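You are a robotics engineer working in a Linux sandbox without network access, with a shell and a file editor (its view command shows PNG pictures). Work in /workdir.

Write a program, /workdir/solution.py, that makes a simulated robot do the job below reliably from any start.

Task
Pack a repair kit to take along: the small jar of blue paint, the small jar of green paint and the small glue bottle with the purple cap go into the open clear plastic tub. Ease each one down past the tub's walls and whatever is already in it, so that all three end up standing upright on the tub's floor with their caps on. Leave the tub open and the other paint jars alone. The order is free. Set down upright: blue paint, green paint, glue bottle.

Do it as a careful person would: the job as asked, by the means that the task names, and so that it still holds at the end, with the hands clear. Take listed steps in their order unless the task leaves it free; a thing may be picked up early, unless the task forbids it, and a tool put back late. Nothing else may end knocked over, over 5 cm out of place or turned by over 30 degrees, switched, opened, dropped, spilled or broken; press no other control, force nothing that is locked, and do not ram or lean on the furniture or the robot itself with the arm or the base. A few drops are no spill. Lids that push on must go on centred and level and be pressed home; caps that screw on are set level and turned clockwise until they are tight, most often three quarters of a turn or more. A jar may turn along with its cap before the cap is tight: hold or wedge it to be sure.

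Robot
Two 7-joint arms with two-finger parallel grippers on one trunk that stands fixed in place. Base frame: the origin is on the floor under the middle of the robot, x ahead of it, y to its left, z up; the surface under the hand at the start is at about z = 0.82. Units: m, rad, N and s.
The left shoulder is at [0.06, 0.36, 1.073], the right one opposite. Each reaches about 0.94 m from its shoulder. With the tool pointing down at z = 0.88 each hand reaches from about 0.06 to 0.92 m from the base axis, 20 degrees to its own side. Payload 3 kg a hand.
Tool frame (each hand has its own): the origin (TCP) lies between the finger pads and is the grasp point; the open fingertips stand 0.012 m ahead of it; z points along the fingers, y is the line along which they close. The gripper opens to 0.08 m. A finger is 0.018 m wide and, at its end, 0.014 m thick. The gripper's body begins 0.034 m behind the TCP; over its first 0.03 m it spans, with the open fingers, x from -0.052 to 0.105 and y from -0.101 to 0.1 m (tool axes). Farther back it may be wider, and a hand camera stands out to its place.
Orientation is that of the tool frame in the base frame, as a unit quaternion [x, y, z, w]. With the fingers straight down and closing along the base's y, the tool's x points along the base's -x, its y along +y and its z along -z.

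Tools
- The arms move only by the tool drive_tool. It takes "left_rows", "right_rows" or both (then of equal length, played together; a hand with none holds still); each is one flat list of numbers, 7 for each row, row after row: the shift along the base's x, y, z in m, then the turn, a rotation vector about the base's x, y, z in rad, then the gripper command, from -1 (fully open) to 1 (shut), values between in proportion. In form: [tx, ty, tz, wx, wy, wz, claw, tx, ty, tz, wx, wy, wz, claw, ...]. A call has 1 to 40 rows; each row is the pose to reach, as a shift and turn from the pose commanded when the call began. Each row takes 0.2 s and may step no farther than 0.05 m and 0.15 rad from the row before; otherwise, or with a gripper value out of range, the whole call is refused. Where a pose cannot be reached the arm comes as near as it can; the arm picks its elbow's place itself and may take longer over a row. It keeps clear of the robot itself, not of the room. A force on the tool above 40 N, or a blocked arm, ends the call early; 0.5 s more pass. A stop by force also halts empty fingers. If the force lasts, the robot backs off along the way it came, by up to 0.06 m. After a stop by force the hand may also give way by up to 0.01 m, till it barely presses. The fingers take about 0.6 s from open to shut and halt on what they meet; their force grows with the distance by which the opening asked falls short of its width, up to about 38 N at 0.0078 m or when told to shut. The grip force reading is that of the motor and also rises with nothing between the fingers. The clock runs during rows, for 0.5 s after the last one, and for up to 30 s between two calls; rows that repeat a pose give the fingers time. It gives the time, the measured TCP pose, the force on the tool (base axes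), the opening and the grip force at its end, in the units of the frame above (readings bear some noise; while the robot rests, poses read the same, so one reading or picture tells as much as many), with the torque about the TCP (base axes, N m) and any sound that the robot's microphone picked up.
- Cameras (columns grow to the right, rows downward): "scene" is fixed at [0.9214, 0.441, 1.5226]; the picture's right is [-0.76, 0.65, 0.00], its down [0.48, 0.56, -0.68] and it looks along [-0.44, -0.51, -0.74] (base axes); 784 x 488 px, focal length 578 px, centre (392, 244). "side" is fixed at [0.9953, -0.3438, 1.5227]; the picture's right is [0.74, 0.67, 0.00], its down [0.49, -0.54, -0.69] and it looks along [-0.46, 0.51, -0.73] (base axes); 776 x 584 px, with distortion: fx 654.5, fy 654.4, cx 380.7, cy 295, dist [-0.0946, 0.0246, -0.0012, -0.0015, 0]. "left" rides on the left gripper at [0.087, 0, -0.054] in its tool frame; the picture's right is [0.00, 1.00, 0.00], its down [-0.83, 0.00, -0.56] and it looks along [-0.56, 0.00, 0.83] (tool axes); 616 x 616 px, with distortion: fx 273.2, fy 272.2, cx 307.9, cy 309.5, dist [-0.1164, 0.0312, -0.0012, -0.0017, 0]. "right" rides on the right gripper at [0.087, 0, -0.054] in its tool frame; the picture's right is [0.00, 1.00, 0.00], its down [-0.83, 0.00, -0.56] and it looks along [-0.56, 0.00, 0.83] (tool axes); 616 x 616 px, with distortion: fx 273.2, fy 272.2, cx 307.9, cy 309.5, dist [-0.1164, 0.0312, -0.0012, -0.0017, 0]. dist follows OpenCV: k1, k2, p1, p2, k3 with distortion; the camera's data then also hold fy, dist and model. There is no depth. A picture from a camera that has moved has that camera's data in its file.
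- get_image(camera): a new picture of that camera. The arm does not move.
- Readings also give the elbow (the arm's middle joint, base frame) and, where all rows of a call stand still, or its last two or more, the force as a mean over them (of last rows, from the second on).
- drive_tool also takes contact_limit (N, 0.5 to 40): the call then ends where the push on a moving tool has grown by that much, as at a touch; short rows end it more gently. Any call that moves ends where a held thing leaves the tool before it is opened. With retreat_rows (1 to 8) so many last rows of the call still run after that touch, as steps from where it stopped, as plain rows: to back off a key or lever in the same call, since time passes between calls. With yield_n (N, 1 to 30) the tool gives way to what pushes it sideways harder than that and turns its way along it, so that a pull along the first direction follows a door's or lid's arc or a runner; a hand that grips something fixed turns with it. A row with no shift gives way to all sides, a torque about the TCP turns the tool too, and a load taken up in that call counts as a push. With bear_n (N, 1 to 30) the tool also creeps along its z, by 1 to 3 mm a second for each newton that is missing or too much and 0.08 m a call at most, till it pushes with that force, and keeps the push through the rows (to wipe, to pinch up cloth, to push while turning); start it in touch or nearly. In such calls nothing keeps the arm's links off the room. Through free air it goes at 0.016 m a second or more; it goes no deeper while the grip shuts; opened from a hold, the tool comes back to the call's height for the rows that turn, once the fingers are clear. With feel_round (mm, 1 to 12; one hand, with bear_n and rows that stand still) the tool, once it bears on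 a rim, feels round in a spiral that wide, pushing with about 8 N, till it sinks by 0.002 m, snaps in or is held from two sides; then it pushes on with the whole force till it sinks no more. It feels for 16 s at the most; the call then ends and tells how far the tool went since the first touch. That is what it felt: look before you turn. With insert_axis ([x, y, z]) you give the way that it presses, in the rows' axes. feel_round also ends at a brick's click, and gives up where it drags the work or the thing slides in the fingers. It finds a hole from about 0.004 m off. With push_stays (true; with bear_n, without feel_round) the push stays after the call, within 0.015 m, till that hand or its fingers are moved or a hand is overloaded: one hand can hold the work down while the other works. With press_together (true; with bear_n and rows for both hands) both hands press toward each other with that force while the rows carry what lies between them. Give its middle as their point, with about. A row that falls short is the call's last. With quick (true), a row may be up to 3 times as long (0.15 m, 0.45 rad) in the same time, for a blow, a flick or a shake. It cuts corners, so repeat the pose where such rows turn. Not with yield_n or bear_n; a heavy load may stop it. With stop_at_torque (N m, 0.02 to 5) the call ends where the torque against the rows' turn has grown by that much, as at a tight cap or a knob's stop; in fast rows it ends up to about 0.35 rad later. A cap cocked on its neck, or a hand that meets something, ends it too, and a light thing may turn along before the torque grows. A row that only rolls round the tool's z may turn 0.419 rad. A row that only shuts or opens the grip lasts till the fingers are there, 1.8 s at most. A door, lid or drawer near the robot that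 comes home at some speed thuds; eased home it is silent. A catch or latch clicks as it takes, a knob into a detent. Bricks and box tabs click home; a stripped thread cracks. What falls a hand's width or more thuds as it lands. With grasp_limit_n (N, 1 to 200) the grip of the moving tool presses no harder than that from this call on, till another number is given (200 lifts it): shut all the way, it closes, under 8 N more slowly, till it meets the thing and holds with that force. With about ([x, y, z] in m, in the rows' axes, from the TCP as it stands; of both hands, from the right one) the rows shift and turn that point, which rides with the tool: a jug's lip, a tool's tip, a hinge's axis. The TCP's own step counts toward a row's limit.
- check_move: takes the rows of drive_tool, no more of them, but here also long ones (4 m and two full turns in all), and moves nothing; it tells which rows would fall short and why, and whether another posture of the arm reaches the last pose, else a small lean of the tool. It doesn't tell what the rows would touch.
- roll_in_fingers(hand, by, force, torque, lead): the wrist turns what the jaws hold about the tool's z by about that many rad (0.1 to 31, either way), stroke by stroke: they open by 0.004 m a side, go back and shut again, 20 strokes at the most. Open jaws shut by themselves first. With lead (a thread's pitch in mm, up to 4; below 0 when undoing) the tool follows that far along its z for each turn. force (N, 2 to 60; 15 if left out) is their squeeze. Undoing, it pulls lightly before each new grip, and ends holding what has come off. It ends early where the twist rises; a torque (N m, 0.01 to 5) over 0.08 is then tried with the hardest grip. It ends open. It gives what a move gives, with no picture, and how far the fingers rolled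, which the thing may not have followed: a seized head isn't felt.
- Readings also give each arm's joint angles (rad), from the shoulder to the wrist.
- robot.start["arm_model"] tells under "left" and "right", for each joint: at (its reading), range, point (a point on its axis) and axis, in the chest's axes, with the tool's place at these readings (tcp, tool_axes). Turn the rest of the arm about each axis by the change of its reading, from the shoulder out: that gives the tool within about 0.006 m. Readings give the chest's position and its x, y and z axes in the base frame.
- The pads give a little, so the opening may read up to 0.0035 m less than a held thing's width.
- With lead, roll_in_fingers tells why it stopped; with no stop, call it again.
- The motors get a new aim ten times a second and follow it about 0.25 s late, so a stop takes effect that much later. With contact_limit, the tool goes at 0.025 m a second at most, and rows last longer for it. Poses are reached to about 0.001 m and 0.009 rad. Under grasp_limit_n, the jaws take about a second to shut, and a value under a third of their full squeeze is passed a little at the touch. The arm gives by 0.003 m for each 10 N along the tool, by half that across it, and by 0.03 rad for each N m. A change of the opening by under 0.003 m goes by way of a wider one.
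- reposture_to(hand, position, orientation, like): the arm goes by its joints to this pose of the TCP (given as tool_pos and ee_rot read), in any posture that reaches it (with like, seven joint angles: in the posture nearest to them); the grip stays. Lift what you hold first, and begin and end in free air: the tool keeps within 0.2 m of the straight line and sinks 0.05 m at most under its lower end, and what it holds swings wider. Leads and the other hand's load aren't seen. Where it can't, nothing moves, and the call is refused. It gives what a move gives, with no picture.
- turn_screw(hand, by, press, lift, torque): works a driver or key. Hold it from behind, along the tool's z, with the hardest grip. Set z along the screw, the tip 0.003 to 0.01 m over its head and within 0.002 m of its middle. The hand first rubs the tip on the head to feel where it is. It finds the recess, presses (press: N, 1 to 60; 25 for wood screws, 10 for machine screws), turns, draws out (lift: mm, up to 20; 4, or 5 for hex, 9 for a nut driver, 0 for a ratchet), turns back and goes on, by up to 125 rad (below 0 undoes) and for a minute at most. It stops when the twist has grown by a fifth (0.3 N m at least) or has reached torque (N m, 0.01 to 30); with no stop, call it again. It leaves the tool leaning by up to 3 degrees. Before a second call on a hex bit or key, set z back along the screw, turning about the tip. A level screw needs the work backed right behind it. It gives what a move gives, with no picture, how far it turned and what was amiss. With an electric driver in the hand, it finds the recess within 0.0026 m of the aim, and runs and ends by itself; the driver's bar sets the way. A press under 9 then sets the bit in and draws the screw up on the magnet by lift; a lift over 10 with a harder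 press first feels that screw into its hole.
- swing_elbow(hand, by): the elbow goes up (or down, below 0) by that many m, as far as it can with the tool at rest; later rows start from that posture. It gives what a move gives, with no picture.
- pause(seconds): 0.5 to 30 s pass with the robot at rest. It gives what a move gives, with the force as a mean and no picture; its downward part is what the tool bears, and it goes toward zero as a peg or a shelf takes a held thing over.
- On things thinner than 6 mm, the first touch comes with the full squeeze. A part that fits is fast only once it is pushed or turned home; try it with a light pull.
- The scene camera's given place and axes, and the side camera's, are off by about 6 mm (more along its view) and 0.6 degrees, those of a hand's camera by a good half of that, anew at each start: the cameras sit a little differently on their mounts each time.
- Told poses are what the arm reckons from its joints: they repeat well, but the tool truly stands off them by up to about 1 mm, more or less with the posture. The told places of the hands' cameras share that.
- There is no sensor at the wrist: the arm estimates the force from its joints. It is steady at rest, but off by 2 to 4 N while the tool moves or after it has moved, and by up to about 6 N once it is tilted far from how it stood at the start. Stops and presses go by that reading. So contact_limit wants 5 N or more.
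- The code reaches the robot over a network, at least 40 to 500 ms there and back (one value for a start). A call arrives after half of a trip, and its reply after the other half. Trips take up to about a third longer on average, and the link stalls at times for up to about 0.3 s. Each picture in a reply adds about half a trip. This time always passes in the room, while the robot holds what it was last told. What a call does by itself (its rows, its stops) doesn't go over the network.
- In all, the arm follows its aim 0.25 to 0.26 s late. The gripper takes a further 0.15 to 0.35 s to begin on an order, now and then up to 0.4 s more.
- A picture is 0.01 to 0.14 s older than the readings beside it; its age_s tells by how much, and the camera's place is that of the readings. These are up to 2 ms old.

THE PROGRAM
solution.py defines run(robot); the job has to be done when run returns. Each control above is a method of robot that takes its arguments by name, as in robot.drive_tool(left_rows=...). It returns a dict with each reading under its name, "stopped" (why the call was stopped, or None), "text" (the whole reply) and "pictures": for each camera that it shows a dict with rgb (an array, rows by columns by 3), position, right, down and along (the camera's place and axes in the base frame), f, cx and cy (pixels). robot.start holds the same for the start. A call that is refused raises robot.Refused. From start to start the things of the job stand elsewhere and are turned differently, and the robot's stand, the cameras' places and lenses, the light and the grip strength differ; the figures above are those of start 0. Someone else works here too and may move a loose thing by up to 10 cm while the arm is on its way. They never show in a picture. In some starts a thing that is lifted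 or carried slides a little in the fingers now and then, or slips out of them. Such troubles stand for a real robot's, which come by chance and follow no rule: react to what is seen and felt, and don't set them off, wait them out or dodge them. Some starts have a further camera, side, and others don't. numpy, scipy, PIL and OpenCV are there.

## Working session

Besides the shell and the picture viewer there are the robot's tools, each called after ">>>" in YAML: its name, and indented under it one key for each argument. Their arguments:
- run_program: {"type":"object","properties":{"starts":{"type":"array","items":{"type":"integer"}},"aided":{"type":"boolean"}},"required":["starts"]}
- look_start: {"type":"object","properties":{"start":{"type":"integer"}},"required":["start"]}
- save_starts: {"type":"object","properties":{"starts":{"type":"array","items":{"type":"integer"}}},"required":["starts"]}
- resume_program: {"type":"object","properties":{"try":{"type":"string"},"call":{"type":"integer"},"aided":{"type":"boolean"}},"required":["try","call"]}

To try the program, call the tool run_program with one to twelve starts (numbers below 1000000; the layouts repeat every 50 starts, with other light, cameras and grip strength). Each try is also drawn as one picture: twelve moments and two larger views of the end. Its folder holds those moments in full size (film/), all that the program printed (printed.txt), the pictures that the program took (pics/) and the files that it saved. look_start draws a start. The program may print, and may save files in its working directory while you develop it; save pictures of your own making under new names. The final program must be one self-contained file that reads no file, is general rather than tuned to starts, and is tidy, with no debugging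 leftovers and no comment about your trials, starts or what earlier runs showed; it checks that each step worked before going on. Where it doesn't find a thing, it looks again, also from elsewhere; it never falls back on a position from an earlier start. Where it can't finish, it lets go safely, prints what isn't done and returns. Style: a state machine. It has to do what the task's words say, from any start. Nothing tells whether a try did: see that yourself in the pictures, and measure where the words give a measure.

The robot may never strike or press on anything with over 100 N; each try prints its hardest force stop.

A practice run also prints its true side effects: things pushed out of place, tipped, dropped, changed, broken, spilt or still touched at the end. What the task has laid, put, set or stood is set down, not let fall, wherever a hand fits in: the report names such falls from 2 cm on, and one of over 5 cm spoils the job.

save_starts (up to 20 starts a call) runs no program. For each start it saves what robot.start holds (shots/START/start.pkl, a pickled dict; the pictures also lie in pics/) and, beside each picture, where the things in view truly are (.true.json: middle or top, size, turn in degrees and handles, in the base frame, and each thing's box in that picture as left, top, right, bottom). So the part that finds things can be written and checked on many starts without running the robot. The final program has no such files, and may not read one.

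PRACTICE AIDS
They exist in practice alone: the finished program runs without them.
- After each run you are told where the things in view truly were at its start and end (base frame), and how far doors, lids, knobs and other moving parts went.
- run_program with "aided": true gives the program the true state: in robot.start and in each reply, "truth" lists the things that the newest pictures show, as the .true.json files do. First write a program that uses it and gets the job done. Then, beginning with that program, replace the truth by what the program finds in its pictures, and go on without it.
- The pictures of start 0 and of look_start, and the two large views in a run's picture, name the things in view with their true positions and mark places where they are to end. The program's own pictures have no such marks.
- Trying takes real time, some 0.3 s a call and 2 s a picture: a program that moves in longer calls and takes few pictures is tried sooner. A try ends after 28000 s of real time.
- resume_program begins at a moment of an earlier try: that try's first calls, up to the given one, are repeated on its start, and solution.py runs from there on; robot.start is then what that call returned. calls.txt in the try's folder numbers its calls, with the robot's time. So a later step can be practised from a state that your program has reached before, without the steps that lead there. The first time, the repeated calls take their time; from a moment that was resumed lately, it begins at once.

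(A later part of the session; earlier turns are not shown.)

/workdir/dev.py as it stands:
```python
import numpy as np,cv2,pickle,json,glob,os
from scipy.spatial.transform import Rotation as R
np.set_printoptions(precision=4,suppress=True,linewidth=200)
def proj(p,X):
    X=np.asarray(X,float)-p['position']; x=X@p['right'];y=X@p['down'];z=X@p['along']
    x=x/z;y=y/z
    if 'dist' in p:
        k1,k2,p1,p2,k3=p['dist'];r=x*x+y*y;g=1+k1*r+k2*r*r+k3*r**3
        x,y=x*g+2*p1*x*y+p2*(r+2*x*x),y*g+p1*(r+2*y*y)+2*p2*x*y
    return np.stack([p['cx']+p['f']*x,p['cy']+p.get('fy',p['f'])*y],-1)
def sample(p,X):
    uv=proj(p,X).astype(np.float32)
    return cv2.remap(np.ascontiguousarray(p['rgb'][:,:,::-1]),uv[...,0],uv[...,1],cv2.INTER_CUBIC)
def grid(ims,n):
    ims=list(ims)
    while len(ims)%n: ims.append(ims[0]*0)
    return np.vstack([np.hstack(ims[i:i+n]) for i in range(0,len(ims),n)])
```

```bash
cd /workdir && cat src/d_plan.py
```

```text
# ---------------------------------------------------------------- hand geometry and planning

PAD_AHEAD = 0.0035
PAD_HALF = 0.0085
WRIST_REACH = 0.707
CLUTTER_HEIGHT = 0.02
DETOUR_COST = 15.0
YAWS = np.radians(np.arange(0, 360, 10))
LEANS = np.radians([0, 10, -10, 18, -18, 25, -25])
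STEEP_LEANS = np.radians([-50, -45, -40, -30, -15, 0, 10, 20, 27, 33, 40])
SLOTS = [(-0.042, 0.0), (0.0, 0.0), (0.042, 0.0)]
SPARE_SLOTS = [(along, across) for along in np.linspace(-0.048, 0.048, 9) for across in (-0.004, 0.004)]


@dataclass(frozen=True, eq=False)
class Pose:
    """The TCP's place, the hand's turn about the vertical, and its lean about the closing line (camera side down)."""
    position: np.ndarray
    yaw: float
    lean: float

    @property
    def axes(self):
        return tool_axes(self.yaw, self.lean)

    def moved(self, shift):
        return replace(self, position=self.position + shift)

    def at_height(self, z):
        return self.moved((z - self.position[2]) * UP)


def tool_axes(yaw, lean):
    """Columns: the tool's x, y and z in the base frame. Takes arrays too."""
    yaw, lean = np.broadcast_arrays(yaw, lean)
    ahead = np.stack([np.cos(yaw), np.sin(yaw), 0 * yaw], axis=-1)
    c, s = np.cos(lean)[..., None], np.sin(lean)[..., None]
    return np.stack([-c * ahead - s * UP, np.cross(UP, ahead), s * ahead - c * UP], axis=-1)


def finger_points(gap):
    """Points on the outside of the fingers, in the tool frame."""
    points = [(x, side * gap / 2, 0.012) for x in (-0.009, 0.009) for side in (-1, 1)]
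    for z in (0.012, 0.004, -0.005, -0.008, -0.011, -0.014, -0.018, -0.023, -0.03):
        thick = np.interp(-z, [0.005, 0.023], [0.0145, 0.0264])
        points += [(x, side * (gap / 2 + thick), z) for x in (-0.0095, 0, 0.0095) for side in (-1, 1)]
    return np.array(points)


PALM_POINTS = np.array(
    [(side * x, y, z) for x, z in ((0.019, -0.034), (0.025, -0.045), (0.033, -0.09))
     for y in np.linspace(-0.102, 0.102, 21) for side in (-1, 1)]
    + [(x, y, z) for x, z in ((-0.053, -0.045), (-0.035, -0.045), (0.07, -0.056), (0.09, -0.047), (0.106, -0.062))
       for y in np.linspace(-0.017, 0.017, 3)])


def in_base(points, tcp, axes):
    return tcp[..., None, :] + points @ np.swapaxes(axes, -1, -2)


def room_beside(points, thing):
    """How far each point is from the thing, when it comes down from above."""
    shape = thing.shape
    if thing.upright:
        parts = [(0.0, shape.radius, shape.shoulder), (0.0, shape.cap_radius, shape.height)]
    else:
        parts = [(h, shape.radius, shape.radius) for h in np.linspace(0.007, shape.height - 0.007, 5)]
    return np.min([corner_distance(np.linalg.norm((points - thing.at(h))[..., :2], axis=-1) - radius,
                                   points[..., 2] - thing.at(h)[2] - top) for h, radius, top in parts], axis=0)


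@dataclass(frozen=True, eq=False)
class Scene:
    """What is known to stand on the bench."""
    tub: Tub
    things: tuple
    bench: BenchMap

    def without(self, thing):
        return replace(self, things=tuple(other for other in self.things if other is not thing))

    def plus(self, thing):
        return replace(self, things=(*self.things, thing))

    def named(self, name):
        return next((thing for thing in self.things if thing.name == name), None)

    def room_at(self, points):
        """How far each point is from the tub's walls, the things and the clutter, when it comes down from above."""
        z = points[..., 2]
        inward = -self.tub.outside(points, RIM_INNER) - WALL_TAPER * np.maximum(RIM_Z - z, 0)
        walls = corner_distance(np.maximum(inward, self.tub.outside(points, RIM_OUTER)), z - RIM_Z)
        clutter = corner_distance(self.bench.look_up(self.bench.clear, points), z - BENCH_Z - CLUTTER_HEIGHT)
        return np.min([walls, clutter, *(room_beside(points, thing) for thing in self.things)], axis=0)

    def room_for(self, thing):
        """The gap that the thing would keep to everything else."""
        ring = thing.shape.radius * direction(np.full(24, np.pi / 2), np.linspace(0, 2 * np.pi, 24, endpoint=False))
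        outline = np.concatenate([thing.at(h) + ring for h in np.linspace(0, thing.shape.height, 4)])
        outline[:, 2] = BENCH_Z + 0.02
        if self.tub.holds(thing):
            return min(self.room_at(outline).min(), 0.002 - self.tub.outside(outline, FLAT_FLOOR).max())
        return min(self.room_at(outline).min(), self.bench.look_up(self.bench.openness, outline).min())

    def top_along(self, start, end):
        """The height of the tallest thing near the level line between two points."""
        line = np.linspace(start, end, 30)
        tops = [max(thing.at(thing.shape.height)[2], thing.foot[2] + thing.shape.radius) for thing in self.things
                if np.linalg.norm((line - thing.middle)[:, :2], axis=-1).min() < 0.06]
        if self.tub.outside(line, RIM_OUTER).min() < 0.05:
            tops.append(RIM_Z)
        return max([BENCH_Z + CLUTTER_HEIGHT, *tops])


class Reach:
    """What one arm can reach, from its shoulder's place and its links' lengths."""

    def __init__(self, hand, start):
        chest = np.array(start["chest axes"]).T
        self.shoulder = np.array(start["chest position"]) + chest @ np.array(start["arm_model"][hand]["point"][0])
        self.idle_turn = -SIDE[hand] * np.pi / 4

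    def unwound(self, position, yaw):
        """The yaw, by whole turns brought within the wrist's travel."""
        offset = position - self.shoulder
        middle = np.arctan2(offset[1], offset[0]) + self.idle_turn
        return middle + wrapped(yaw - middle)

    def wrist(self, position, axes):
        """The wrist's middle, and the hand's turn counted from the arm's own direction."""
        flange = position - 0.207 * axes[..., 2]
        x, y = (((flange - self.shoulder) * axes[..., k]).sum(axis=-1, keepdims=True) for k in (0, 1))
        return flange - 0.088 * (x * axes[..., 0] + y * axes[..., 1]) / np.hypot(x, y), np.arctan2(-y, -x)[..., 0]

    def strain(self, position, axes):
        """A cost of the pose and of the way up from it: infinite out of reach, and growing near the limits."""
        (low, turn), (high, _) = self.wrist(position, axes), self.wrist(position + 0.1 * UP, axes)
        stretch = np.maximum(*(np.linalg.norm(wrist - self.shoulder, axis=-1) for wrist in (low, high)))
        twist = wrapped(turn - self.idle_turn)
        cost = (np.maximum(stretch - 0.68, 0) / 0.02) ** 2 + 0.25 * (twist + self.idle_turn) ** 2
        possible = (stretch < WRIST_REACH) & (np.abs(twist) < np.radians(138)) & (low[..., 2] > BENCH_Z + 0.12)
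        return np.where(possible, cost, np.inf)


def wrapped(angle):
    return (angle + np.pi) % (2 * np.pi) - np.pi


def tightness(room, least, ample):
    return np.where(room < least, np.inf, 4 * (np.maximum(ample - room, 0) / (ample - least)) ** 2)


def crowding(scene, thing, tcp, axes, gap):
    """A cost of hand poses about the thing for the room that they leave; infinite where the hand doesn't fit."""
    fingers, palm = in_base(finger_points(gap), tcp, axes), in_base(PALM_POINTS, tcp, axes)
    inside = scene.tub.holds(thing)
    room = scene.room_at(np.concatenate([fingers, palm], axis=-2)).min(axis=-1)
    fits = ((fingers[..., 2].min(axis=-1) > (FLOOR_Z if inside else BENCH_Z) + 0.002)
            & (palm[..., 2].min(axis=-1) > BENCH_Z + 0.006) & (room_beside(palm, thing).min(axis=-1) > 0.002))
    return np.where(fits, tightness(room, 0.002, 0.007 if inside else 0.015), np.inf)


@dataclass(frozen=True, eq=False)
class Grasp:
    """One way to hold a thing."""
    cost: float
    hand: str
    pose: Pose
    height: float       # of the pads' middle along the thing
    width: float        # of the thing between the pads
    opening: float      # of the fingers on their way round it
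    foot: np.ndarray    # of the thing, in the tool frame
    tilt: float         # of the thing toward the hand's yaw


def grasp_options(reaches, scene, thing):
    """The ways in which a hand can take the thing; `scene` holds everything else."""
    shape = thing.shape
    cap, body = (shape.grip_at, 2 * shape.cap_radius), (0.022, 2 * shape.radius)
    if thing.upright:
        holds = [(*cap, 0.0, 0.0)]
        sides, leans = [(YAWS + scene.tub.yaw, 0.0)], LEANS
    else:
        holds = [(*cap, 0.002, 0.0), (*body, 0.002, 2.0), (*cap, 0.006, 3.0), (*body, 0.006, 4.0)]
        sides = [(np.array([thing.heading]), thing.tilt), (np.array([thing.heading + np.pi]), -thing.tilt)]
        leans = STEEP_LEANS
    options = []
    for (height, width, rise, penalty), (yaws, tilt), spare in itertools.product(holds, sides, (0.02, 0.006)):
        axes = tool_axes(yaws[None, :], leans[:, None])
        tcp = thing.at(height) + rise * UP - PAD_AHEAD * axes[..., 2]
        room_cost = crowding(scene, thing, tcp, axes, width + spare) + penalty + (1.5 if spare < 0.01 else 0.0)
        for hand, reach in reaches.items():
            cost = room_cost + reach.strain(tcp, axes)
            options += [Grasp(cost[i, j], hand, Pose(tcp[i, j], yaws[j], leans[i]), height, width, width + spare,
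                              (thing.foot - tcp[i, j]) @ axes[i, j], tilt)
                        for i, j in enumerate(cost.argmin(axis=1)) if np.isfinite(cost[i, j])]
    best = {}
    for grasp in sorted(options, key=lambda option: option.cost):
        best.setdefault((grasp.hand, grasp.pose.lean, grasp.tilt, grasp.height), grasp)
    return list(best.values())


def later_grasps(shape):
    """The holds that a thing will allow once it has been stood up within reach."""
    return [Grasp(DETOUR_COST, hand, Pose(np.zeros(3), 0.0, lean), shape.grip_at, 2 * shape.cap_radius, 0.0,
                  PAD_AHEAD * UP - shape.grip_at * UP @ tool_axes(0.0, lean), 0.0) for hand in HANDS for lean in LEANS]


@dataclass(frozen=True, eq=False)
class Transfer:
    """One pick and one place by one hand."""
    cost: float
    thing: Thing
    grasp: Grasp
    goal: Thing
    place: Pose

    @property
    def release_gap(self):
        return self.grasp.width + 0.005

    @property
    def slack(self):
        """How far the thing can slide down in the fingers and still be held."""
        return self.thing.shape.height - self.grasp.height + PAD_HALF


def transfers(reaches, scene, thing, grasps, goal):
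    """For each grasp that allows it, the best way to set the thing down at the goal."""
    if scene.room_for(goal) < (0.003 if scene.tub.holds(goal) else 0.015):
        return []
    found = []
    for grasp in grasps:
        lean = grasp.pose.lean + grasp.tilt - np.sign(grasp.tilt) * goal.tilt
        yaws = YAWS + scene.tub.yaw if goal.upright else np.array([goal.heading + np.pi * (grasp.tilt < 0)])
        if abs(lean) > np.radians(66) or (scene.tub.holds(goal) and grasp.tilt):
            continue
        axes = tool_axes(yaws, lean)
        tcp = goal.foot - axes @ grasp.foot
        cost = reaches[grasp.hand].strain(tcp, axes)
        if np.isfinite(cost).any():
            cost = cost + crowding(scene, goal, tcp, axes, grasp.width + 0.005)
            cost += grasp.cost + 5 * (lean ** 2 + grasp.pose.lean ** 2)
            if np.isfinite(cost.min()):
                found.append(Transfer(cost.min(), thing, grasp, goal, Pose(tcp[cost.argmin()], yaws[cost.argmin()], lean)))
    return found


def cheapest(options):
    return min((option.cost for option in options), default=np.inf)


def packing_transfers(reaches, scene, todo):
    """Ways to set the first thing into the tub, each with the cost of packing the rest after it added."""
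    grasps = [grasp_options(reaches, scene.without(thing), thing) if thing.upright else [] for thing in todo]
    grasps[1:] = [own + later_grasps(thing.shape) for own, thing in zip(grasps[1:], todo[1:])]

    def ways(scene, k, slots, left_out):
        rest, found = scene.without(todo[k]), []
        for slot in slots:
            goal = Thing(todo[k].name, scene.tub.to_base(slot, FLOOR_Z), UP)
            options = transfers(reaches, rest, todo[k], grasps[k], goal)
            if options and k + 1 < len(todo):
                later = min(cheapest(ways(rest.plus(goal), k + 1, slots, left_out)), left_out)
                options = [replace(option, cost=option.cost + later) for option in options]
            found += [option for option in options if np.isfinite(option.cost)]
        return found

    return (ways(scene, 0, SLOTS, np.inf) or (len(todo) < 3 and ways(scene, 0, SPARE_SLOTS, np.inf))
            or ways(scene, 0, SLOTS, 100.0))


def free_spots(scene, near, count):
    """Bare places on the bench, apart from each other: open ones near the given point and near the robot first."""
    cells = scene.bench.grid[::2, ::2].reshape(-1, 3)
    room = np.minimum(scene.bench.look_up(scene.bench.openness, cells), scene.room_at(cells + 0.02 * UP))
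    cost = (np.linalg.norm((cells - near)[:, :2], axis=-1) + 0.5 * np.abs(cells[:, 1])
            + 3 * np.maximum(cells[:, 0] - 0.74, 0) + 5 * np.maximum(0.07 - room, 0))
    spots = []
    for k in np.argsort(cost):
        if len(spots) < count and room[k] > 0.04 and all(np.linalg.norm(cells[k] - spot) > 0.04 for spot in spots):
            spots.append(cells[k])
    return spots


def standing_transfers(reaches, scene, thing, grasps):
    """Ways to stand the thing on the bench where a hand can take it on from; `scene` holds everything else."""
    found = []
    for spot in free_spots(scene, thing.middle, 10):
        goal = Thing(thing.name, spot, UP)
        options = transfers(reaches, scene, thing, grasps, goal)
        if options:
            onward = min(cheapest(packing_transfers(reaches, scene.plus(goal), [goal])), 2 * DETOUR_COST)
            onward += 10 * np.linalg.norm(spot - thing.foot)
            found += [replace(option, cost=option.cost + onward) for option in options]
    return found


def laying_transfers(reaches, scene, thing, grasps):
    """Ways to lay the thing on the bench so that it can be stood up from there; `scene` holds everything else."""
    found = []
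    for spot, heading in itertools.product(free_spots(scene, thing.middle, 6), np.radians([90, 120, 240, 270])):
        axis = direction(np.pi / 2, heading)
        goal = Thing(thing.name, spot + thing.shape.radius * UP - thing.shape.height / 2 * axis, axis)
        options = transfers(reaches, scene, thing, grasps, goal)
        if options:
            stood = Thing(thing.name, spot, UP)
            onward = cheapest(transfers(reaches, scene, goal, grasp_options(reaches, scene, goal), stood))
            onward += 10 * np.linalg.norm(spot - thing.foot)
            found += [replace(option, cost=option.cost + onward) for option in options if np.isfinite(onward)]
    return found


def next_transfers(reaches, scene, todo):
    """What can be done next toward packing the things, the best first."""
    def ranked(options, count=6):
        return sorted(options, key=lambda option: option.cost)[:count]

    for thing in todo:
        rest = scene.without(thing)
        if thing.upright:
            yield from ranked(packing_transfers(reaches, scene, [thing] + [t for t in todo if t is not thing]))
        grasps = grasp_options(reaches, rest, thing)
        yield from ranked(standing_transfers(reaches, rest, thing, grasps))
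        if not thing.upright:
            yield from ranked(laying_transfers(reaches, rest, thing, grasps))


def viewpoint(reach, target, distance, yaw, lean):
    """A pose, turned about as given, from which the hand's camera looks nearly straight down on the target."""
    yaws, leans = yaw + YAWS, np.radians([0, 8, 16, 24])
    axes = tool_axes(yaws[None, :], leans[:, None])
    tcp = target - axes @ (np.array([0.087, 0.0, -0.054]) + distance * np.array([-0.276, 0.0, 0.961]))
    cost = reach.strain(tcp, axes) + wrapped(YAWS) ** 2 + 10 * leans[:, None] ** 2 + 3 * (leans[:, None] - lean) ** 2
    i, j = np.unravel_index(cost.argmin(), cost.shape)
    return cost[i, j], Pose(tcp[i, j], yaws[j], leans[i])
```

```bash
cd /workdir && cat src/e_body.py src/f_job.py
```

```text
# ---------------------------------------------------------------- motion

OPEN = 0.08
SHUT = 0.0
TRAVEL_Z = BENCH_Z + 0.16


class Body:
    """The two arms: straight moves between poses, the grippers, the hand cameras and the latest readings."""

    def __init__(self, robot):
        self.robot = robot
        self.reading = robot.start
        self.reach = {hand: Reach(hand, robot.start) for hand in HANDS}
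        self.asked_gap = {hand: OPEN for hand in HANDS}
        self.mount = {hand: np.zeros(6) for hand in HANDS}

    def axes(self, hand):
        return Rotation.from_quat(self.reading[hand + "_ee_rot"]).as_matrix()

    def pose(self, hand):
        axes = self.axes(hand)
        yaw = np.arctan2(-axes[0, 1], axes[1, 1])
        lean = np.arctan2(axes[0, 2] * np.cos(yaw) + axes[1, 2] * np.sin(yaw), -axes[2, 2])
        return Pose(np.array(self.reading[hand + "_tool_pos"]), yaw, lean)

    def gap(self, hand):
        return self.reading[hand + "_finger_gap"]

    def look(self, hand):
        picture = self.robot.get_image(camera=hand)["pictures"][hand]
        return View(picture, self.mount[hand], hand_mask(picture["rgb"].shape, self.gap(hand)))

    def corners(self, hand, poses):
        """Place, yaw and lean of the present pose and of the given ones."""
        return [np.r_[pose.position, self.reach[hand].unwound(pose.position, pose.yaw), pose.lean]
                for pose in (self.pose(hand), *poses)]

    def path(self, hand, poses, speed):
        """Place, yaw and lean for each row of a move through the poses; each leg starts and ends softly."""
        corners, states = self.corners(hand, poses), []
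        for start, end in itertools.pairwise(corners):
            rows = max(np.linalg.norm((end - start)[:3]) / (0.2 * speed), np.linalg.norm((end - start)[3:]) / 0.13)
            weights = np.r_[0.5, np.ones(int(np.ceil(max(rows - 1, 0)))), 0.5]
            states += [start + (end - start) * part for part in np.cumsum(weights) / weights.sum()]
        return states + corners[-1:]

    def rows(self, hand, states):
        start, back = self.pose(hand).position, self.axes(hand).T
        claw = 1 - 2 * self.asked_gap[hand] / OPEN
        return [float(value) for state in states for value in
                (*(state[:3] - start), *Rotation.from_matrix(tool_axes(*state[3:]) @ back).as_rotvec(), claw)]

    def can_follow(self, hand, poses):
        states = [start + (end - start) * part for start, end in itertools.pairwise(self.corners(hand, poses))
                  for part in (0.25, 0.5, 0.75, 1.0)]
        try:
            reply = self.robot.check_move(**{hand + "_rows": self.rows(hand, states)})
        except self.robot.Refused:
            return False
        return hand + " hand would fall short" not in reply

    def move_hands(self, routes, speed=0.2, **options):
        """Drive each hand through its poses; True if nothing stopped the move and all hands got there."""
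        paths = {hand: self.path(hand, poses, speed) for hand, poses in routes.items()}
        length = max(map(len, paths.values()))
        paths = {hand: path + path[-1:] * (length - len(path)) for hand, path in paths.items()}
        for part in np.array_split(np.arange(length), -(-length // 22)):
            rows = {hand + "_rows": self.rows(hand, [path[k] for k in part]) for hand, path in paths.items()}
            self.reading = self.robot.drive_tool(**rows, **options)
            if self.reading["stopped"]:
                return False
        return all(np.linalg.norm(self.pose(hand).position - poses[-1].position) < 0.004 for hand, poses in routes.items())

    def move(self, hand, *poses, gap=None, speed=0.2, **options):
        if gap is not None:
            self.asked_gap[hand] = gap
        return self.move_hands({hand: poses}, speed, **options)

    def way_to(self, hand, pose):
        """Poses that bring the hand to the given one over the top of everything on the bench."""
        here = self.pose(hand)
        before = [here.at_height(TRAVEL_Z)] if here.position[2] < TRAVEL_Z - 0.01 else []
        after = [pose.at_height(TRAVEL_Z)] if pose.position[2] < TRAVEL_Z - 0.01 else []
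        return [*before, *after, pose]

    def park(self, *hands):
        spots = {hand: Pose(np.array([0.45, 0.48 * SIDE[hand], 1.08]), 0.0, 0.0) for hand in hands}
        routes = {hand: self.way_to(hand, spot) for hand, spot in spots.items()
                  if np.linalg.norm(self.pose(hand).position - spot.position) > 0.02}
        return not routes or self.move_hands(routes)

    def grip(self, hand, *gaps):
        """Take the fingers through the openings, one a row, with the arm at rest."""
        rows = [float(value) for gap in (*gaps, gaps[-1]) for value in (0, 0, 0, 0, 0, 0, 1 - 2 * gap / OPEN)]
        self.asked_gap[hand] = gaps[-1]
        self.reading = self.robot.drive_tool(**{hand + "_rows": rows})
        return self.gap(hand)


# ---------------------------------------------------------------- the job

# Poses of the left hand (x, y, z, yaw and lean in degrees) for pictures of the bench; the right hand mirrors them.
CALIBRATION_POSES = ((0.62, 0.20, 1.08, 0, 0), (0.70, 0.20, 1.02, -60, 0), (0.74, 0.20, 0.98, 0, -15),
                     (0.70, 0.22, 1.03, 60, 0), (0.64, 0.20, 0.97, 10, 0))
SEARCH_POSES = (((0.70, 0.30, 1.06, 0, 0), (0.73, 0.17, 1.05, -35, 0)),
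                ((0.66, 0.40, 1.12, 20, 0), (0.72, 0.16, 1.10, -70, 0), (0.60, 0.18, 1.04, 0, 0)),
                ((0.74, 0.36, 1.02, -20, 0), (0.78, 0.22, 1.03, 0, 10), (0.66, 0.16, 1.00, -50, 0)))
MOST_SEARCHES = 14
MOST_TRANSFERS = 16
CLEAR_CAP = 0.5
CLEAR_RIM = 0.5


class State(Enum):
    CALIBRATE = auto()
    SEARCH = auto()
    INSPECT = auto()
    PLAN = auto()
    APPROACH = auto()
    GRASP = auto()
    CARRY = auto()
    AIM = auto()
    FOLLOW_TUB = auto()
    LOWER = auto()
    PUT_ASIDE = auto()
    RELEASE = auto()
    BACK_OFF = auto()
    FINISH = auto()
    END = auto()


class Packer:
    """The state machine: each state is a method that does one step, checks it and names the next state."""

    def __init__(self, robot):
        self.body = Body(robot)
        self.scene = None
        self.transfer = None
        self.holding = False
        self.set_down = set()       # names of the things that a hand has set down in the tub
        self.searches = self.misses = self.transfers = self.setbacks = 0

    def run(self):
        state = State.CALIBRATE
        while state is not State.END:
            state = self.step(state)

    def step(self, state):
        try:
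            return getattr(self, state.name.lower())()
        except self.body.robot.Refused as refusal:
            print(f"The robot refused a call: {refusal}")
            if self.holding:
                return State.END if state is State.PUT_ASIDE else State.PUT_ASIDE
            return State.END if state is State.FINISH else State.FINISH

    # ---- knowing the scene

    def survey(self, poses):
        views = {hand: [] for hand in HANDS}
        self.body.asked_gap = {hand: OPEN for hand in HANDS}
        for x, y, z, yaw, lean in poses:
            spots = {hand: Pose(np.array([x, y * side, z]), np.radians(yaw * side), np.radians(lean))
                     for hand, side in SIDE.items()}
            self.body.move_hands({hand: self.body.way_to(hand, spot) for hand, spot in spots.items()})
            for hand in HANDS:
                views[hand].append(self.body.look(hand))
        return views

    def take_stock(self, views):
        """Find everything anew; look again from elsewhere while something is missing."""
        tub = find_tub(views)
        if tub is not None:
            things = find_things(views, tub, self.scene.things if self.scene else ())
            self.scene = Scene(tub, tuple(things), BenchMap(views, tub, things))
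            self.set_down &= {thing.name for thing in things if self.stands_in_tub(thing)}
            if all(self.scene.named(name) for name in KIT):
                self.misses = 0
                return State.INSPECT
        self.misses += 1
        if self.misses <= len(SEARCH_POSES):
            return State.SEARCH
        return State.FINISH if tub is None else State.INSPECT

    def confirm(self, view, needed=None):
        """Fit the known things to a new picture; False if one has moved, or another has come into view."""
        tub, known, fitted = self.scene.tub, self.scene.things, []
        for thing in known:
            others = [other for other in known if other is not thing]
            fit = settle([view], thing, tub, others, (2, 1, 0.4))
            cap, _, pixels = evidence([view], fit, others)
            if thing is needed or (pixels > 60 and view.faces(thing.middle)):
                if cap < CLEAR_CAP * (1.0 if thing.upright else 0.6) or np.linalg.norm(fit.middle - thing.middle) > 0.008:
                    return False
                thing = fit
            fitted.append(thing)
        for thing in find_things([view], tub):
            cap, _, pixels = evidence([view], thing)
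            if cap > 0.7 and pixels > 60 and view.faces(thing.middle) and not any(overlap(thing, t) for t in fitted):
                return False
        self.scene = replace(self.scene, things=tuple(fitted))
        return True

    def tub_moved(self, view):
        """Whether the tub is gone from where the picture should show it."""
        clearness, pixels = rim_evidence([view], self.scene.tub)
        if pixels < 250:
            return False
        found = find_tub([view])
        if found is None or found.offset_from(self.scene.tub) < 0.008:
            return found is None and clearness < 0.2
        return rim_evidence([view], found)[0] > rim_evidence([view], settle_tub([view], self.scene.tub, (1, 0.4)))[0] + 0.1

    def stands_in_tub(self, thing):
        return thing.upright and self.scene.tub.holds(thing)

    def look_down(self, hand, target, distance, turn=0.0):
        here = self.body.pose(hand)
        _, pose = viewpoint(self.body.reach[hand], target, distance, here.yaw + turn, here.lean)
        self.body.move(hand, *self.body.way_to(hand, pose), speed=0.15)
        return self.look(hand)

    def look(self, hand):
        view = self.body.look(hand)
        if self.holding:
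            view.hide(self.held_thing(), self.transfer.slack)
        return view

    # ---- the thing in the hand

    @property
    def hand(self):
        return self.transfer.grasp.hand

    def held_thing(self):
        pose, grasp = self.body.pose(self.hand), self.transfer.grasp
        axis = direction(grasp.tilt + grasp.pose.lean - pose.lean, pose.yaw)
        return Thing(self.transfer.thing.name, pose.position + pose.axes @ grasp.foot, axis)

    def still_held(self):
        self.holding = self.body.gap(self.hand) > 2 * self.transfer.thing.shape.cap_radius - 0.006
        return self.holding

    def carry_height(self, transfer, start):
        """The TCP's height at which the thing clears everything on its way, even if it slides in the fingers."""
        grasp, place = transfer.grasp, transfer.place
        hang = max(grasp.pose.position[2] - transfer.thing.foot[2], place.position[2] - transfer.goal.foot[2], 0.02)
        if grasp.tilt:
            hang = max(hang + 0.015, 0.04)
        return self.scene.top_along(start.position, place.position) + hang + transfer.slack + 0.01

    def hover(self, transfer):
        thing, pose = transfer.thing, transfer.grasp.pose
        top = thing.at(thing.shape.height)[2] + (0.0 if thing.upright else thing.shape.radius)
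        return pose.at_height(max(top + 0.035, pose.position[2] + 0.04))

    def route(self, transfer):
        pick, place = transfer.grasp.pose, transfer.place
        z = self.carry_height(transfer, pick)
        return [*self.body.way_to(transfer.grasp.hand, pick), pick.at_height(z), place.at_height(z), place]

    def retarget(self, goals):
        """Choose among the goals a new one for the thing in the hand; False if none can be reached."""
        thing, grasp = self.transfer.thing, self.transfer.grasp
        options = [option for goal in goals for option in transfers(self.body.reach, self.scene, thing, [grasp], goal)]
        for option in sorted(options, key=lambda option: option.cost)[:6]:
            z = self.carry_height(option, self.body.pose(self.hand))
            if self.body.can_follow(self.hand, [option.place.at_height(z), option.place]):
                self.transfer = option
                return True
        return False

    # ---- states

    def calibrate(self):
        views = self.survey(CALIBRATION_POSES)
        for hand in HANDS:
            self.body.mount[hand] = calibrate_mount(views[hand])[0]
        return self.take_stock(views["left"] + views["right"])

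    def search(self):
        self.searches += 1
        if self.searches > MOST_SEARCHES:
            return State.FINISH
        views = self.survey(SEARCH_POSES[self.misses % len(SEARCH_POSES)])
        self.transfer = None
        return self.take_stock(views["left"] + views["right"])

    def inspect(self):
        """Look down into the tub: where exactly it stands, and whether all in it stands where it should."""
        target = self.scene.tub.to_base([0.0, 0.0], RIM_Z)
        costs = {hand: viewpoint(self.body.reach[hand], target, 0.19, self.body.pose(hand).yaw, 0.0)[0] for hand in HANDS}
        hand = self.hand if self.transfer and np.isfinite(costs[self.hand]) else min(costs, key=costs.get)
        self.body.park(*(other for other in HANDS if other != hand))
        self.body.asked_gap[hand] = OPEN
        view = self.look_down(hand, target, 0.19)
        tub = settle_tub([view], self.scene.tub)
        if rim_evidence([view], tub)[0] < CLEAR_RIM or tub.offset_from(self.scene.tub) > 0.01:
            return State.SEARCH
        self.scene = replace(self.scene, tub=tub)
        return State.PLAN if self.confirm(view) else State.SEARCH

    def plan(self):
        todo = [self.scene.named(name) for name in KIT if self.scene.named(name) and name not in self.set_down]
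        todo.sort(key=lambda thing: not self.scene.tub.holds(thing))
        self.transfers += 1
        if self.transfers <= MOST_TRANSFERS:
            for transfer in next_transfers(self.body.reach, self.scene, todo):
                if self.body.can_follow(transfer.grasp.hand, self.route(transfer)):
                    self.transfer, self.setbacks = transfer, 0
                    return State.APPROACH
        return State.FINISH

    def approach(self):
        """Come over the thing and make sure that it, and all around it, is still there."""
        transfer, thing = self.transfer, self.transfer.thing
        self.body.park(*(hand for hand in HANDS if hand != self.hand))
        if not self.body.move(self.hand, *self.body.way_to(self.hand, self.hover(transfer)), gap=transfer.grasp.opening):
            return State.BACK_OFF
        view = self.look(self.hand)
        if self.tub_moved(view) or not self.confirm(view, thing):
            return State.BACK_OFF
        seen, grasp = self.scene.named(thing.name), transfer.grasp
        turn = 0.0 if thing.upright else wrapped(seen.heading - thing.heading)
        pose = replace(grasp.pose, yaw=grasp.pose.yaw + turn)
        grasp = replace(grasp, pose=replace(pose, position=seen.foot - pose.axes @ grasp.foot))
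        self.transfer = replace(transfer, thing=seen, grasp=grasp)
        return State.GRASP

    def grasp(self):
        grasp = self.transfer.grasp
        if not self.body.move(self.hand, self.hover(self.transfer), grasp.pose, speed=0.05, contact_limit=8):
            return State.BACK_OFF
        gap = self.body.grip(self.hand, *np.arange(grasp.opening - 0.005, grasp.width - 0.008, -0.005), SHUT)
        if not -0.004 < gap - grasp.width < 0.003:
            self.body.grip(self.hand, grasp.opening)
            return State.BACK_OFF
        self.holding = True
        self.scene = self.scene.without(self.transfer.thing)
        self.set_down.discard(self.transfer.thing.name)
        return State.CARRY

    def carry(self):
        here, place = self.body.pose(self.hand), self.transfer.place
        z = self.carry_height(self.transfer, here)
        for pose, speed in ((here.at_height(max(z, here.position[2])), 0.08), (place.at_height(z), 0.15)):
            arrived = self.body.move(self.hand, pose, speed=speed)
            if not self.still_held():
                return State.BACK_OFF
            if not arrived:
                return State.PUT_ASIDE
        return State.AIM

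    def aim(self):
        """A last look from over the goal, for things that have been moved meanwhile."""
        view = self.look(self.hand)
        if self.scene.tub.holds(self.transfer.goal) and self.tub_moved(view):
            return State.FOLLOW_TUB
        return State.LOWER

    def follow_tub(self):
        """Find the tub and what is in it again, with the thing in the hand."""
        self.setbacks += 1
        if self.setbacks > 3:
            return State.PUT_ASIDE
        old = self.scene.tub
        views = [self.look_down(self.hand, old.to_base([0.0, 0.0], RIM_Z), 0.28, turn) for turn in (0.5, -0.5)]
        tub = find_tub(views)
        if tub is not None:
            views.append(self.look_down(self.hand, tub.to_base([0.0, 0.0], RIM_Z), 0.19))
            tub = settle_tub(views[-1:], tub)
        if not self.still_held():
            return State.BACK_OFF
        if tub is None:
            return State.PUT_ASIDE
        carried = [replace(thing, foot=tub.to_base(old.to_local(thing.foot), thing.foot[2])) if old.holds(thing) else thing
                   for thing in self.scene.things]
        self.scene = replace(self.scene, tub=tub, things=tuple(carried))
        goals = [Thing(self.transfer.thing.name, tub.to_base(slot, FLOOR_Z), UP) for slot in SLOTS]
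        return State.CARRY if self.confirm(views[-1]) and self.retarget(goals) else State.PUT_ASIDE

    def lower(self):
        """Ease the thing down until it stands: at the planned height, or higher if it has slid in the fingers."""
        hand, place, above = self.hand, self.transfer.place, self.body.pose(self.hand)
        free = self.body.move(hand, place.moved((self.transfer.slack + 0.004) * UP), speed=0.05, contact_limit=8)
        for _ in range(5 if free else 0):
            before = self.body.pose(hand).position[2]
            self.body.move(hand, place.moved(-0.003 * UP), speed=0.012, contact_limit=6)
            z = self.body.pose(hand).position[2]
            if self.still_held() and (z < place.position[2] + 0.002 or before - z < 0.0015):
                return State.RELEASE
            if not self.holding:
                break
        if not self.still_held():
            return State.BACK_OFF
        self.body.move(hand, above, speed=0.06)
        return State.FOLLOW_TUB if self.scene.tub.holds(self.transfer.goal) else State.PUT_ASIDE

    def put_aside(self):
        """Set the thing in the hand down on a free part of the bench."""
        self.setbacks += 1
        thing, here = self.transfer.thing, self.body.pose(self.hand)
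        spots = free_spots(self.scene, here.position, 12)
        goals = [thing] * (self.setbacks < 5) + [Thing(thing.name, spot, UP) for spot in spots]
        if self.setbacks < 7 and self.retarget(goals):
            return State.CARRY
        self.body.move(self.hand, here.at_height(BENCH_Z + 0.02), speed=0.02, contact_limit=6)
        return State.RELEASE

    def release(self):
        hand, goal = self.hand, self.transfer.goal
        packed = self.scene.tub.holds(goal)
        self.body.grip(hand, self.transfer.release_gap)
        self.holding = False
        self.body.move(hand, self.body.pose(hand).moved(0.04 * UP), speed=0.06)
        self.scene = self.scene.plus(goal)
        if packed:
            self.set_down.add(goal.name)
            return State.INSPECT
        self.body.asked_gap[hand] = OPEN
        return State.PLAN if self.confirm(self.look_down(hand, goal.middle, 0.2), goal) else State.SEARCH

    def back_off(self):
        """Take the empty hand straight up, and let whatever it has lost come to rest."""
        self.holding = False
        here = self.body.pose(self.hand)
        self.body.move(self.hand, here.at_height(max(here.position[2], TRAVEL_Z)), speed=0.08)
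        return State.SEARCH

    def finish(self):
        self.body.park(*HANDS)
        things = self.scene.things if self.scene else ()
        undone = [name for name in KIT if not any(thing.name == name and self.stands_in_tub(thing) for thing in things)]
        print("Not done: not standing in the tub: " + ", ".join(undone) if undone else "All three stand in the tub.")
        return State.END


def run(robot):
    Packer(robot).run()
```

```bash
cd /workdir && cat harness.py data.py lib.py t_view.py; ls runs; grep -v 'check:' runs/010_start10/log.txt | cut -c1-200 | head -120
```

```text
# ======== development harness
import pickle, time, traceback
N={'slate blue paint pot':BLUE,'moss green paint pot':GREEN,'super glue bottle':GLUE,'yellow ochre paint pot':OTHER,'storage tub':'tub'}
class Spy:
    def __init__(s,robot):
        s.r=robot;s.start=robot.start;s.Refused=robot.Refused;s.log=open('log.txt','w');s.W={};s.shots=[];s.p=None;s.state='';s.rel=None;s.note(robot.start)
    def say(s,*a): print(round(s.p.body.reading['clock'],1) if s.p else 0,*a,file=s.log,flush=True)
    def note(s,r):
        held=s.p.transfer.thing.name if s.p and s.p.holding else None
        for t in r.get('truth',[]):
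            k=N.get(t['name'])
            if not k: continue
            if k in s.W and k!=held and (np.linalg.norm(np.array(t['centre'])-s.W[k]['centre'])>.0025 or abs(t.get('tilt',0)-s.W[k].get('tilt',0))>4): s.say('   !moved',k,s.W[k]['centre'],'->',t['centre'],'yaw',t['yaw'],'tilt',t.get('tilt'))
            s.W[k]=t
            if k==held and s.p.hand+'_tool_pos' in r:
                rel=(np.array(t['centre'])-r[s.p.hand+'_tool_pos'])@Rotation.from_quat(r[s.p.hand+'_ee_rot']).as_matrix()
                if s.rel is not None and np.linalg.norm(rel-s.rel)>.003: s.say('   !slid',k,(rel*1e3).round(),'was',(s.rel*1e3).round(),'tilt',t.get('tilt'),'gap',r[s.p.hand+'_finger_gap'],'tcp',r[s.p.hand+'_tool_pos'],'t',r['clock']);s.rel=rel
                if s.rel is None: s.rel=rel
        if not held: s.rel=None
    def __getattr__(s,n):
        def call(**k):
            r=getattr(s.r,n)(**k)
            if n=='get_image':
                s.shots.append((k['camera'],r['pictures'][k['camera']],{a:b for a,b in s.p.body.reading.items() if a not in('pictures','arm_model','truth','text')},s.state,r.get('truth',[])))
            if n=='check_move':
                if any('short' in a for a in r): s.say('   check:',r['text'].replace('\n',' ')[:200])
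            else: s.note(r)
            if r.get('stopped'):
                h=[h for h in HANDS if h+'_rows' in k][0]
                s.say('   stop',r['stopped'][:70],r[h+'_tool_pos'],r[h+'_contact_force'],r[h+'_finger_gap'])
            return r
        return call
class Logged(Packer):
    def step(self,state):
        s=self.body.robot;s.state=state.name;n=len(s.shots);t0=time.process_time()
        nxt=Packer.step(self,state);x=''
        if state is State.PLAN and nxt is State.APPROACH:
            t=self.transfer;x=f"{t.thing.name} {t.grasp.hand} c{t.cost:.1f} h{t.grasp.height} open{t.grasp.opening:.3f} pick{np.degrees([t.grasp.pose.yaw,t.grasp.pose.lean]).round()} place{np.degrees([t.place.yaw,t.place.lean]).round()} goal{t.goal.foot.round(3)} tilt{np.degrees(t.goal.tilt):.0f}"
        if state in(State.CALIBRATE,State.SEARCH,State.INSPECT,State.FOLLOW_TUB) and self.scene:
            x=f"tub{self.scene.tub.centre.round(3)}{np.degrees(self.scene.tub.yaw):.0f} "+' '.join(f"{t.name[:3]}{t.middle[:2].round(3)}"+('' if t.upright else f"t{np.degrees(t.tilt):.0f}h{np.degrees(t.heading):.0f}") for t in self.scene.things)
        if state in(State.GRASP,State.LOWER) : x=f"gap {self.body.gap(self.hand)} dz {(self.body.pose(self.hand).position-(self.transfer.place if state is State.LOWER else self.transfer.grasp.pose).position)[2]*1e3:.1f} in hand {None if s.rel is None else (s.rel*1e3).round()}"
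        s.say(state.name,'>',nxt.name,f'#{len(s.shots)} cpu{time.process_time()-t0:.1f}',x)
        return nxt
def run(robot):
    s=Spy(robot);s.p=p=Logged(s)
    try: p.run()
    except Exception: s.say(traceback.format_exc());raise
    finally:
        s.say('END',{k:(t['centre'],t.get('tilt')) for k,t in s.W.items()})
        pickle.dump(s.shots,open('shots.pkl','wb'));pickle.dump({h:(p.body.mount[h],0,0) for h in HANDS},open('mounts.pkl','wb'))
from lib import *
N={'slate blue paint pot':'blue paint','moss green paint pot':'green paint','super glue bottle':'glue bottle','yellow ochre paint pot':'other paint'}
RUNS=sorted(glob.glob('/workdir/runs/00[67]_start*'))
def load(run):
    S=pickle.load(open(run+'/shots.pkl','rb'))
    f=run+'/mounts.pkl'
    if not os.path.exists(f):
        M={h:calibrate_mount([View(s[1],None,hand_mask(s[1]['rgb'].shape,.08)) for s in S if s[0]==h and s[3]=='cal']) for h in HANDS}
        pickle.dump(M,open(f,'wb'))
    M=pickle.load(open(f,'rb'))
    out=[];W={}
    for s in S:
        for t in s[4]:
            if t['name'] in N: W[N[t['name']]]=t
            if t['name']=='storage tub': W['tub']=t
        if s[0] not in HANDS: continue
        v=View(s[1],M[s[0]][0],hand_mask(s[1]['rgb'].shape,s[2][s[0]+'_finger_gap']))
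        v.hand,v.tag,v.reading,v.truth,v.raw=s[0],s[3],s[2],dict(W),s[4]
        out.append(v)
    return out,M
def true_thing(v,k):
    t=v.truth[k]; return Thing(k,np.array(t['centre'][:2]+[t['foot_top_z'][0]]),UP)
def true_tub(v):
    t=v.truth['tub']; return Tub(np.array(t['centre'][:2]),np.radians(t['yaw']))
def overlay(v,things,tub=None,centre=None,half=40,size=400,tone=None):
    c=v.project(centre).astype(int); k=size/(2*half)
    src=v.rgb[:,:,::-1] if tone is None else np.dstack([v.tones[tone]*255]*3)
    A=np.array([[k,0,-k*(c[0]-half)],[0,k,-k*(c[1]-half)]],float)
    im=cv2.warpAffine(np.ascontiguousarray(src),A,(size,size),flags=cv2.INTER_CUBIC).clip(0,255)
    if tone is None: im=255*(im/255)**.7
    im=im.astype(np.uint8)
    O=[silhouettes(v.origin,t.foot[None],t.axis[None],*p)[0] for t in things for p in t.shape.parts]
    if tub: O+=[rim_outline(o,np.array([[*tub.centre,tub.yaw]]))[0] for o in(RIM_OUTER,RIM_INNER)]
    for o in O:
        for p in (v.project(o)-(c-half))*k:
            if abs(p).max()<5000: cv2.circle(im,(int(round(p[0])),int(round(p[1]))),1,(0,0,255),-1)
    return im
import glob
from dev import *
for f in sorted(glob.glob('/workdir/src/[a-d]_*.py')): exec(compile(open(f).read(),f,'exec'))
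from dev import *
import sys
out=sys.argv[1]; ims=[]
for spec in sys.argv[2:]:
    run,idx=spec.split(':')
    S=pickle.load(open(f'runs/{run}/shots.pkl','rb'))
    for i in idx.split(','):
        sel=[S[int(i)]] if i.isdigit() else [s for s in S if s[3].startswith(i)][:1]
        for s in sel:
            im=np.ascontiguousarray(s[1]['rgb'][:,:,::-1]); im=cv2.resize(im,(616,616)) if im.shape[0]!=616 else im.copy()
            cv2.putText(im,f'{run} {s[0]} {s[3]}',(5,600),0,.6,(0,255,255),2); ims.append(im[:, :])
cv2.imwrite(out,grid(ims,3))
003_start0
004_start0
004_start1
004_start12
005_start1
006_start0
006_start6
007_start1
007_start10
007_start11
007_start12
007_start13
007_start2
007_start3
007_start4
007_start5
007_start7
007_start8
007_start9
008_start10
008_start5
008_start8
008_start9
009_start1
009_start10
009_start8
010_start0
010_start10
010_start5
010_start8
17.0 CALIBRATE > INSPECT #10 cpu8.7 tub[0.779 0.106]-1 oth[0.71  0.349] blu[0.75 0.25] gre[ 0.75  -0.131] glu[ 0.71  -0.231]
32.2 INSPECT > PLAN #11 cpu0.2 tub[0.78  0.104]-0 oth[0.71  0.349] blu[0.75  0.249] gre[ 0.75  -0.131] glu[ 0.71  -0.231]
32.2 PLAN > APPROACH #11 cpu0.8 blue paint left c6.0 h0.048 open0.052 pick[350.   0.] place[320.   0.] goal[0.78  0.104 0.824] tilt0
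36.5 APPROACH > GRASP #12 cpu0.2 
43.3 GRASP > CARRY #12 cpu0.0 gap 0.0307 dz 0.1 in hand None
48.0 CARRY > AIM #12 cpu0.0 
48.0 AIM > LOWER #13 cpu0.4 
55.4 LOWER > RELEASE #13 cpu0.0 gap 0.0307 dz -0.1 in hand [ 0. -0. 26.]
59.5 RELEASE > INSPECT #13 cpu0.0 
62.1 INSPECT > PLAN #14 cpu0.5 tub[0.781 0.104]0 oth[0.711 0.349] gre[ 0.75  -0.131] glu[ 0.71  -0.231] blu[0.781 0.103]
62.1 PLAN > APPROACH #14 cpu0.3 green paint left c5.9 h0.048 open0.052 pick[320.  18.] place[ 0. 18.] goal[0.823 0.104 0.824] tilt0
66.8 APPROACH > GRASP #15 cpu0.3 
73.1 GRASP > CARRY #15 cpu0.0 gap 0.0307 dz 1.1 in hand None
73.1    stop stopped in row 8 (left hand): the held thing left the tool; the comman [0.7509, -0.1301, 0.9557] [0.0, 0.0, -0.4] 0.0
75.7 CARRY > BACK_OFF #15 cpu0.0 
77.3 BACK_OFF > SEARCH #15 cpu0.0 
83.9 SEARCH > INSPECT #19 cpu1.5 tub[0.779 0.106]-1 oth[0.71  0.349] blu[0.78  0.105] gre[ 0.795 -0.073]t90h58 glu[ 0.71  -0.231]
91.5 INSPECT > PLAN #20 cpu0.4 tub[0.781 0.104]0 oth[0.71  0.349] blu[0.781 0.104] gre[ 0.795 -0.073]t90h58 glu[ 0.71  -0.231]
91.5 PLAN > APPROACH #20 cpu0.7 green paint right c9.2 h0.048 open0.052 pick[58. 10.] place[90. 10.] goal[ 0.71  -0.116  0.837] tilt90
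102.2 APPROACH > GRASP #21 cpu0.3 
108.8 GRASP > CARRY #21 cpu0.0 gap 0.0307 dz 0.5 in hand None
113.0 CARRY > AIM #21 cpu0.0 
113.0 AIM > LOWER #22 cpu0.0 
116.2    stop stopped in row 10 (right hand): the force on the tool changed by as mu [0.7104, -0.0684, 0.8427] [-1.3, -0.2, -0.8] 0.0307
119.0 LOWER > RELEASE #22 cpu0.0 gap 0.0307 dz 0.3 in hand [23. -1.  2.]
125.0 RELEASE > PLAN #23 cpu0.4 
125.0 PLAN > APPROACH #23 cpu1.8 green paint right c8.9 h0.048 open0.052 pick[ 89. -40.] place[40. 50.] goal[ 0.67 -0.07  0.82] tilt0
131.1 APPROACH > BACK_OFF #24 cpu0.1 
134.1 BACK_OFF > SEARCH #24 cpu0.0 
141.1 SEARCH > INSPECT #28 cpu1.5 tub[0.779 0.107]-1 oth[0.71  0.349] blu[0.78  0.105] gre[ 0.708 -0.091]t90h87 glu[ 0.71  -0.231]
148.7 INSPECT > PLAN #29 cpu0.4 tub[0.781 0.104]0 oth[0.71  0.349] blu[0.781 0.104] gre[ 0.709 -0.088]t90h86 glu[ 0.71  -0.231]
148.7 PLAN > APPROACH #29 cpu1.4 green paint left c13.5 h0.048 open0.052 pick[266.  27.] place[240. -63.] goal[ 0.65 -0.03  0.82] tilt0
155.5 APPROACH > GRASP #30 cpu0.3 
162.1 GRASP > CARRY #30 cpu0.0 gap 0.0311 dz 0.1 in hand None
168.5 CARRY > AIM #30 cpu0.0 
168.5 AIM > LOWER #31 cpu0.0 
171.7    stop stopped in row 11 (left hand): the force on the tool changed by as muc [0.6475, -0.0337, 0.8703] [-2.2, 1.0, 2.1] 0.0311
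174.6 LOWER > RELEASE #31 cpu0.0 gap 0.0311 dz 0.7 in hand [-20.  -0.  16.]
182.3 RELEASE > PLAN #32 cpu0.2 
182.3 PLAN > APPROACH #32 cpu0.3 green paint left c2.7 h0.048 open0.052 pick[330.  10.] place[ 0. 10.] goal[0.823 0.104 0.824] tilt0
187.3 APPROACH > GRASP #33 cpu0.2 
193.7 GRASP > CARRY #33 cpu0.0 gap 0.0307 dz -0.3 in hand None
198.8 CARRY > AIM #33 cpu0.0 
198.8 AIM > LOWER #34 cpu0.4 
206.2 LOWER > RELEASE #34 cpu0.0 gap 0.0307 dz -0.3 in hand [ 5. -0. 26.]
210.2 RELEASE > INSPECT #34 cpu0.0 
212.6 INSPECT > SEARCH #35 cpu0.2 tub[0.781 0.105]-1 oth[0.71  0.349] blu[0.781 0.104] glu[ 0.71  -0.231] gre[0.823 0.104]
219.0 SEARCH > SEARCH #39 cpu1.4 tub[0.78  0.107]179 oth[0.71  0.349] glu[ 0.71  -0.231]
232.8 SEARCH > SEARCH #45 cpu2.5 tub[0.78  0.107]-1 oth[0.71 0.35] oth[0.821 0.104] blu[0.781 0.105] glu[ 0.71  -0.231]
244.8 SEARCH > SEARCH #51 cpu2.2 tub[0.78  0.107]177 oth[0.71 0.35] blu[0.781 0.106] oth[0.822 0.104] glu[ 0.71  -0.231]
253.4 SEARCH > INSPECT #55 cpu1.4 tub[0.78  0.108]-1 oth[0.71 0.35] oth[0.822 0.104] glu[ 0.71  -0.231]
260.8 INSPECT > PLAN #56 cpu0.4 tub[0.781 0.106]-1 oth[0.71 0.35] oth[0.822 0.103] glu[ 0.71  -0.231]
260.8 PLAN > APPROACH #56 cpu1.2 glue bottle right c1.2 h0.066 open0.040 pick[9. 0.] place[19.  0.] goal[ 0.67 -0.16  0.82] tilt0
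272.3 APPROACH > GRASP #57 cpu0.3 
279.9 GRASP > CARRY #57 cpu0.0 gap 0.0196 dz 0.2 in hand None
283.7 CARRY > AIM #57 cpu0.0 
283.7 AIM > LOWER #58 cpu0.0 
286.2    stop stopped in row 18 (right hand): the force on the tool changed by as mu [0.6703, -0.1598, 0.8896] [-0.1, 1.3, 1.0] 0.0196
290.7 LOWER > RELEASE #58 cpu0.0 gap 0.0196 dz 0.1 in hand [ 0. -0. 27.]
296.4 RELEASE > PLAN #59 cpu0.2 
296.4 PLAN > APPROACH #59 cpu0.1 glue bottle right c1.0 h0.066 open0.040 pick[19. 18.] place[39. 18.] goal[0.739 0.107 0.824] tilt0
300.8 APPROACH > GRASP #60 cpu0.3 
308.0 GRASP > CARRY #60 cpu0.0 gap 0.0196 dz 0.1 in hand None
313.8 CARRY > AIM #60 cpu0.0 
313.8 AIM > LOWER #61 cpu0.4 
322.6 LOWER > RELEASE #61 cpu0.0 gap 0.0196 dz -0.3 in hand [ 8.  0. 26.]
326.2 RELEASE > INSPECT #61 cpu0.0 
328.4 INSPECT > SEARCH #62 cpu0.1 tub[0.78  0.103]-0 oth[0.71 0.35] oth[0.822 0.103] glu[0.739 0.107]
341.5 SEARCH > INSPECT #68 cpu2.5 tub[0.78  0.106]1 oth[0.71 0.35] oth[0.821 0.104] glu[0.74  0.107]
350.4 INSPECT > SEARCH #69 cpu0.1 tub[0.781 0.105]-1 oth[0.71 0.35] oth[0.821 0.104] glu[0.74  0.107]
360.1 SEARCH > INSPECT #75 cpu2.4 tub[0.78  0.107]178 oth[0.71 0.35] blu[0.782 0.105] oth[0.822 0.104] glu[0.74  0.107]
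368.8 INSPECT > SEARCH #76 cpu0.2 tub[0.782 0.106]180 oth[0.71 0.35] blu[0.782 0.105] oth[0.822 0.104] glu[0.74  0.107]
375.1 SEARCH > INSPECT #80 cpu1.8 tub[0.78  0.108]-1 oth[0.71 0.35] glu[0.74  0.107]
382.9 INSPECT > PLAN #81 cpu0.5 tub[0.781 0.105]0 oth[0.71 0.35] glu[0.741 0.106]
382.9 PLAN > FINISH #81 cpu0.0 
387.6 FINISH > END #81 cpu0.0 
387.6 END {'blue paint': ([0.781, 0.105, 0.849], 0), 'green paint': ([0.821, 0.104, 0.849], 0), 'glue bottle': ([0.74, 0.107, 0.866], 0), 'other paint': ([0.71, 0.35, 0.845], 0), 'tub': ([0.781, 0.105
```

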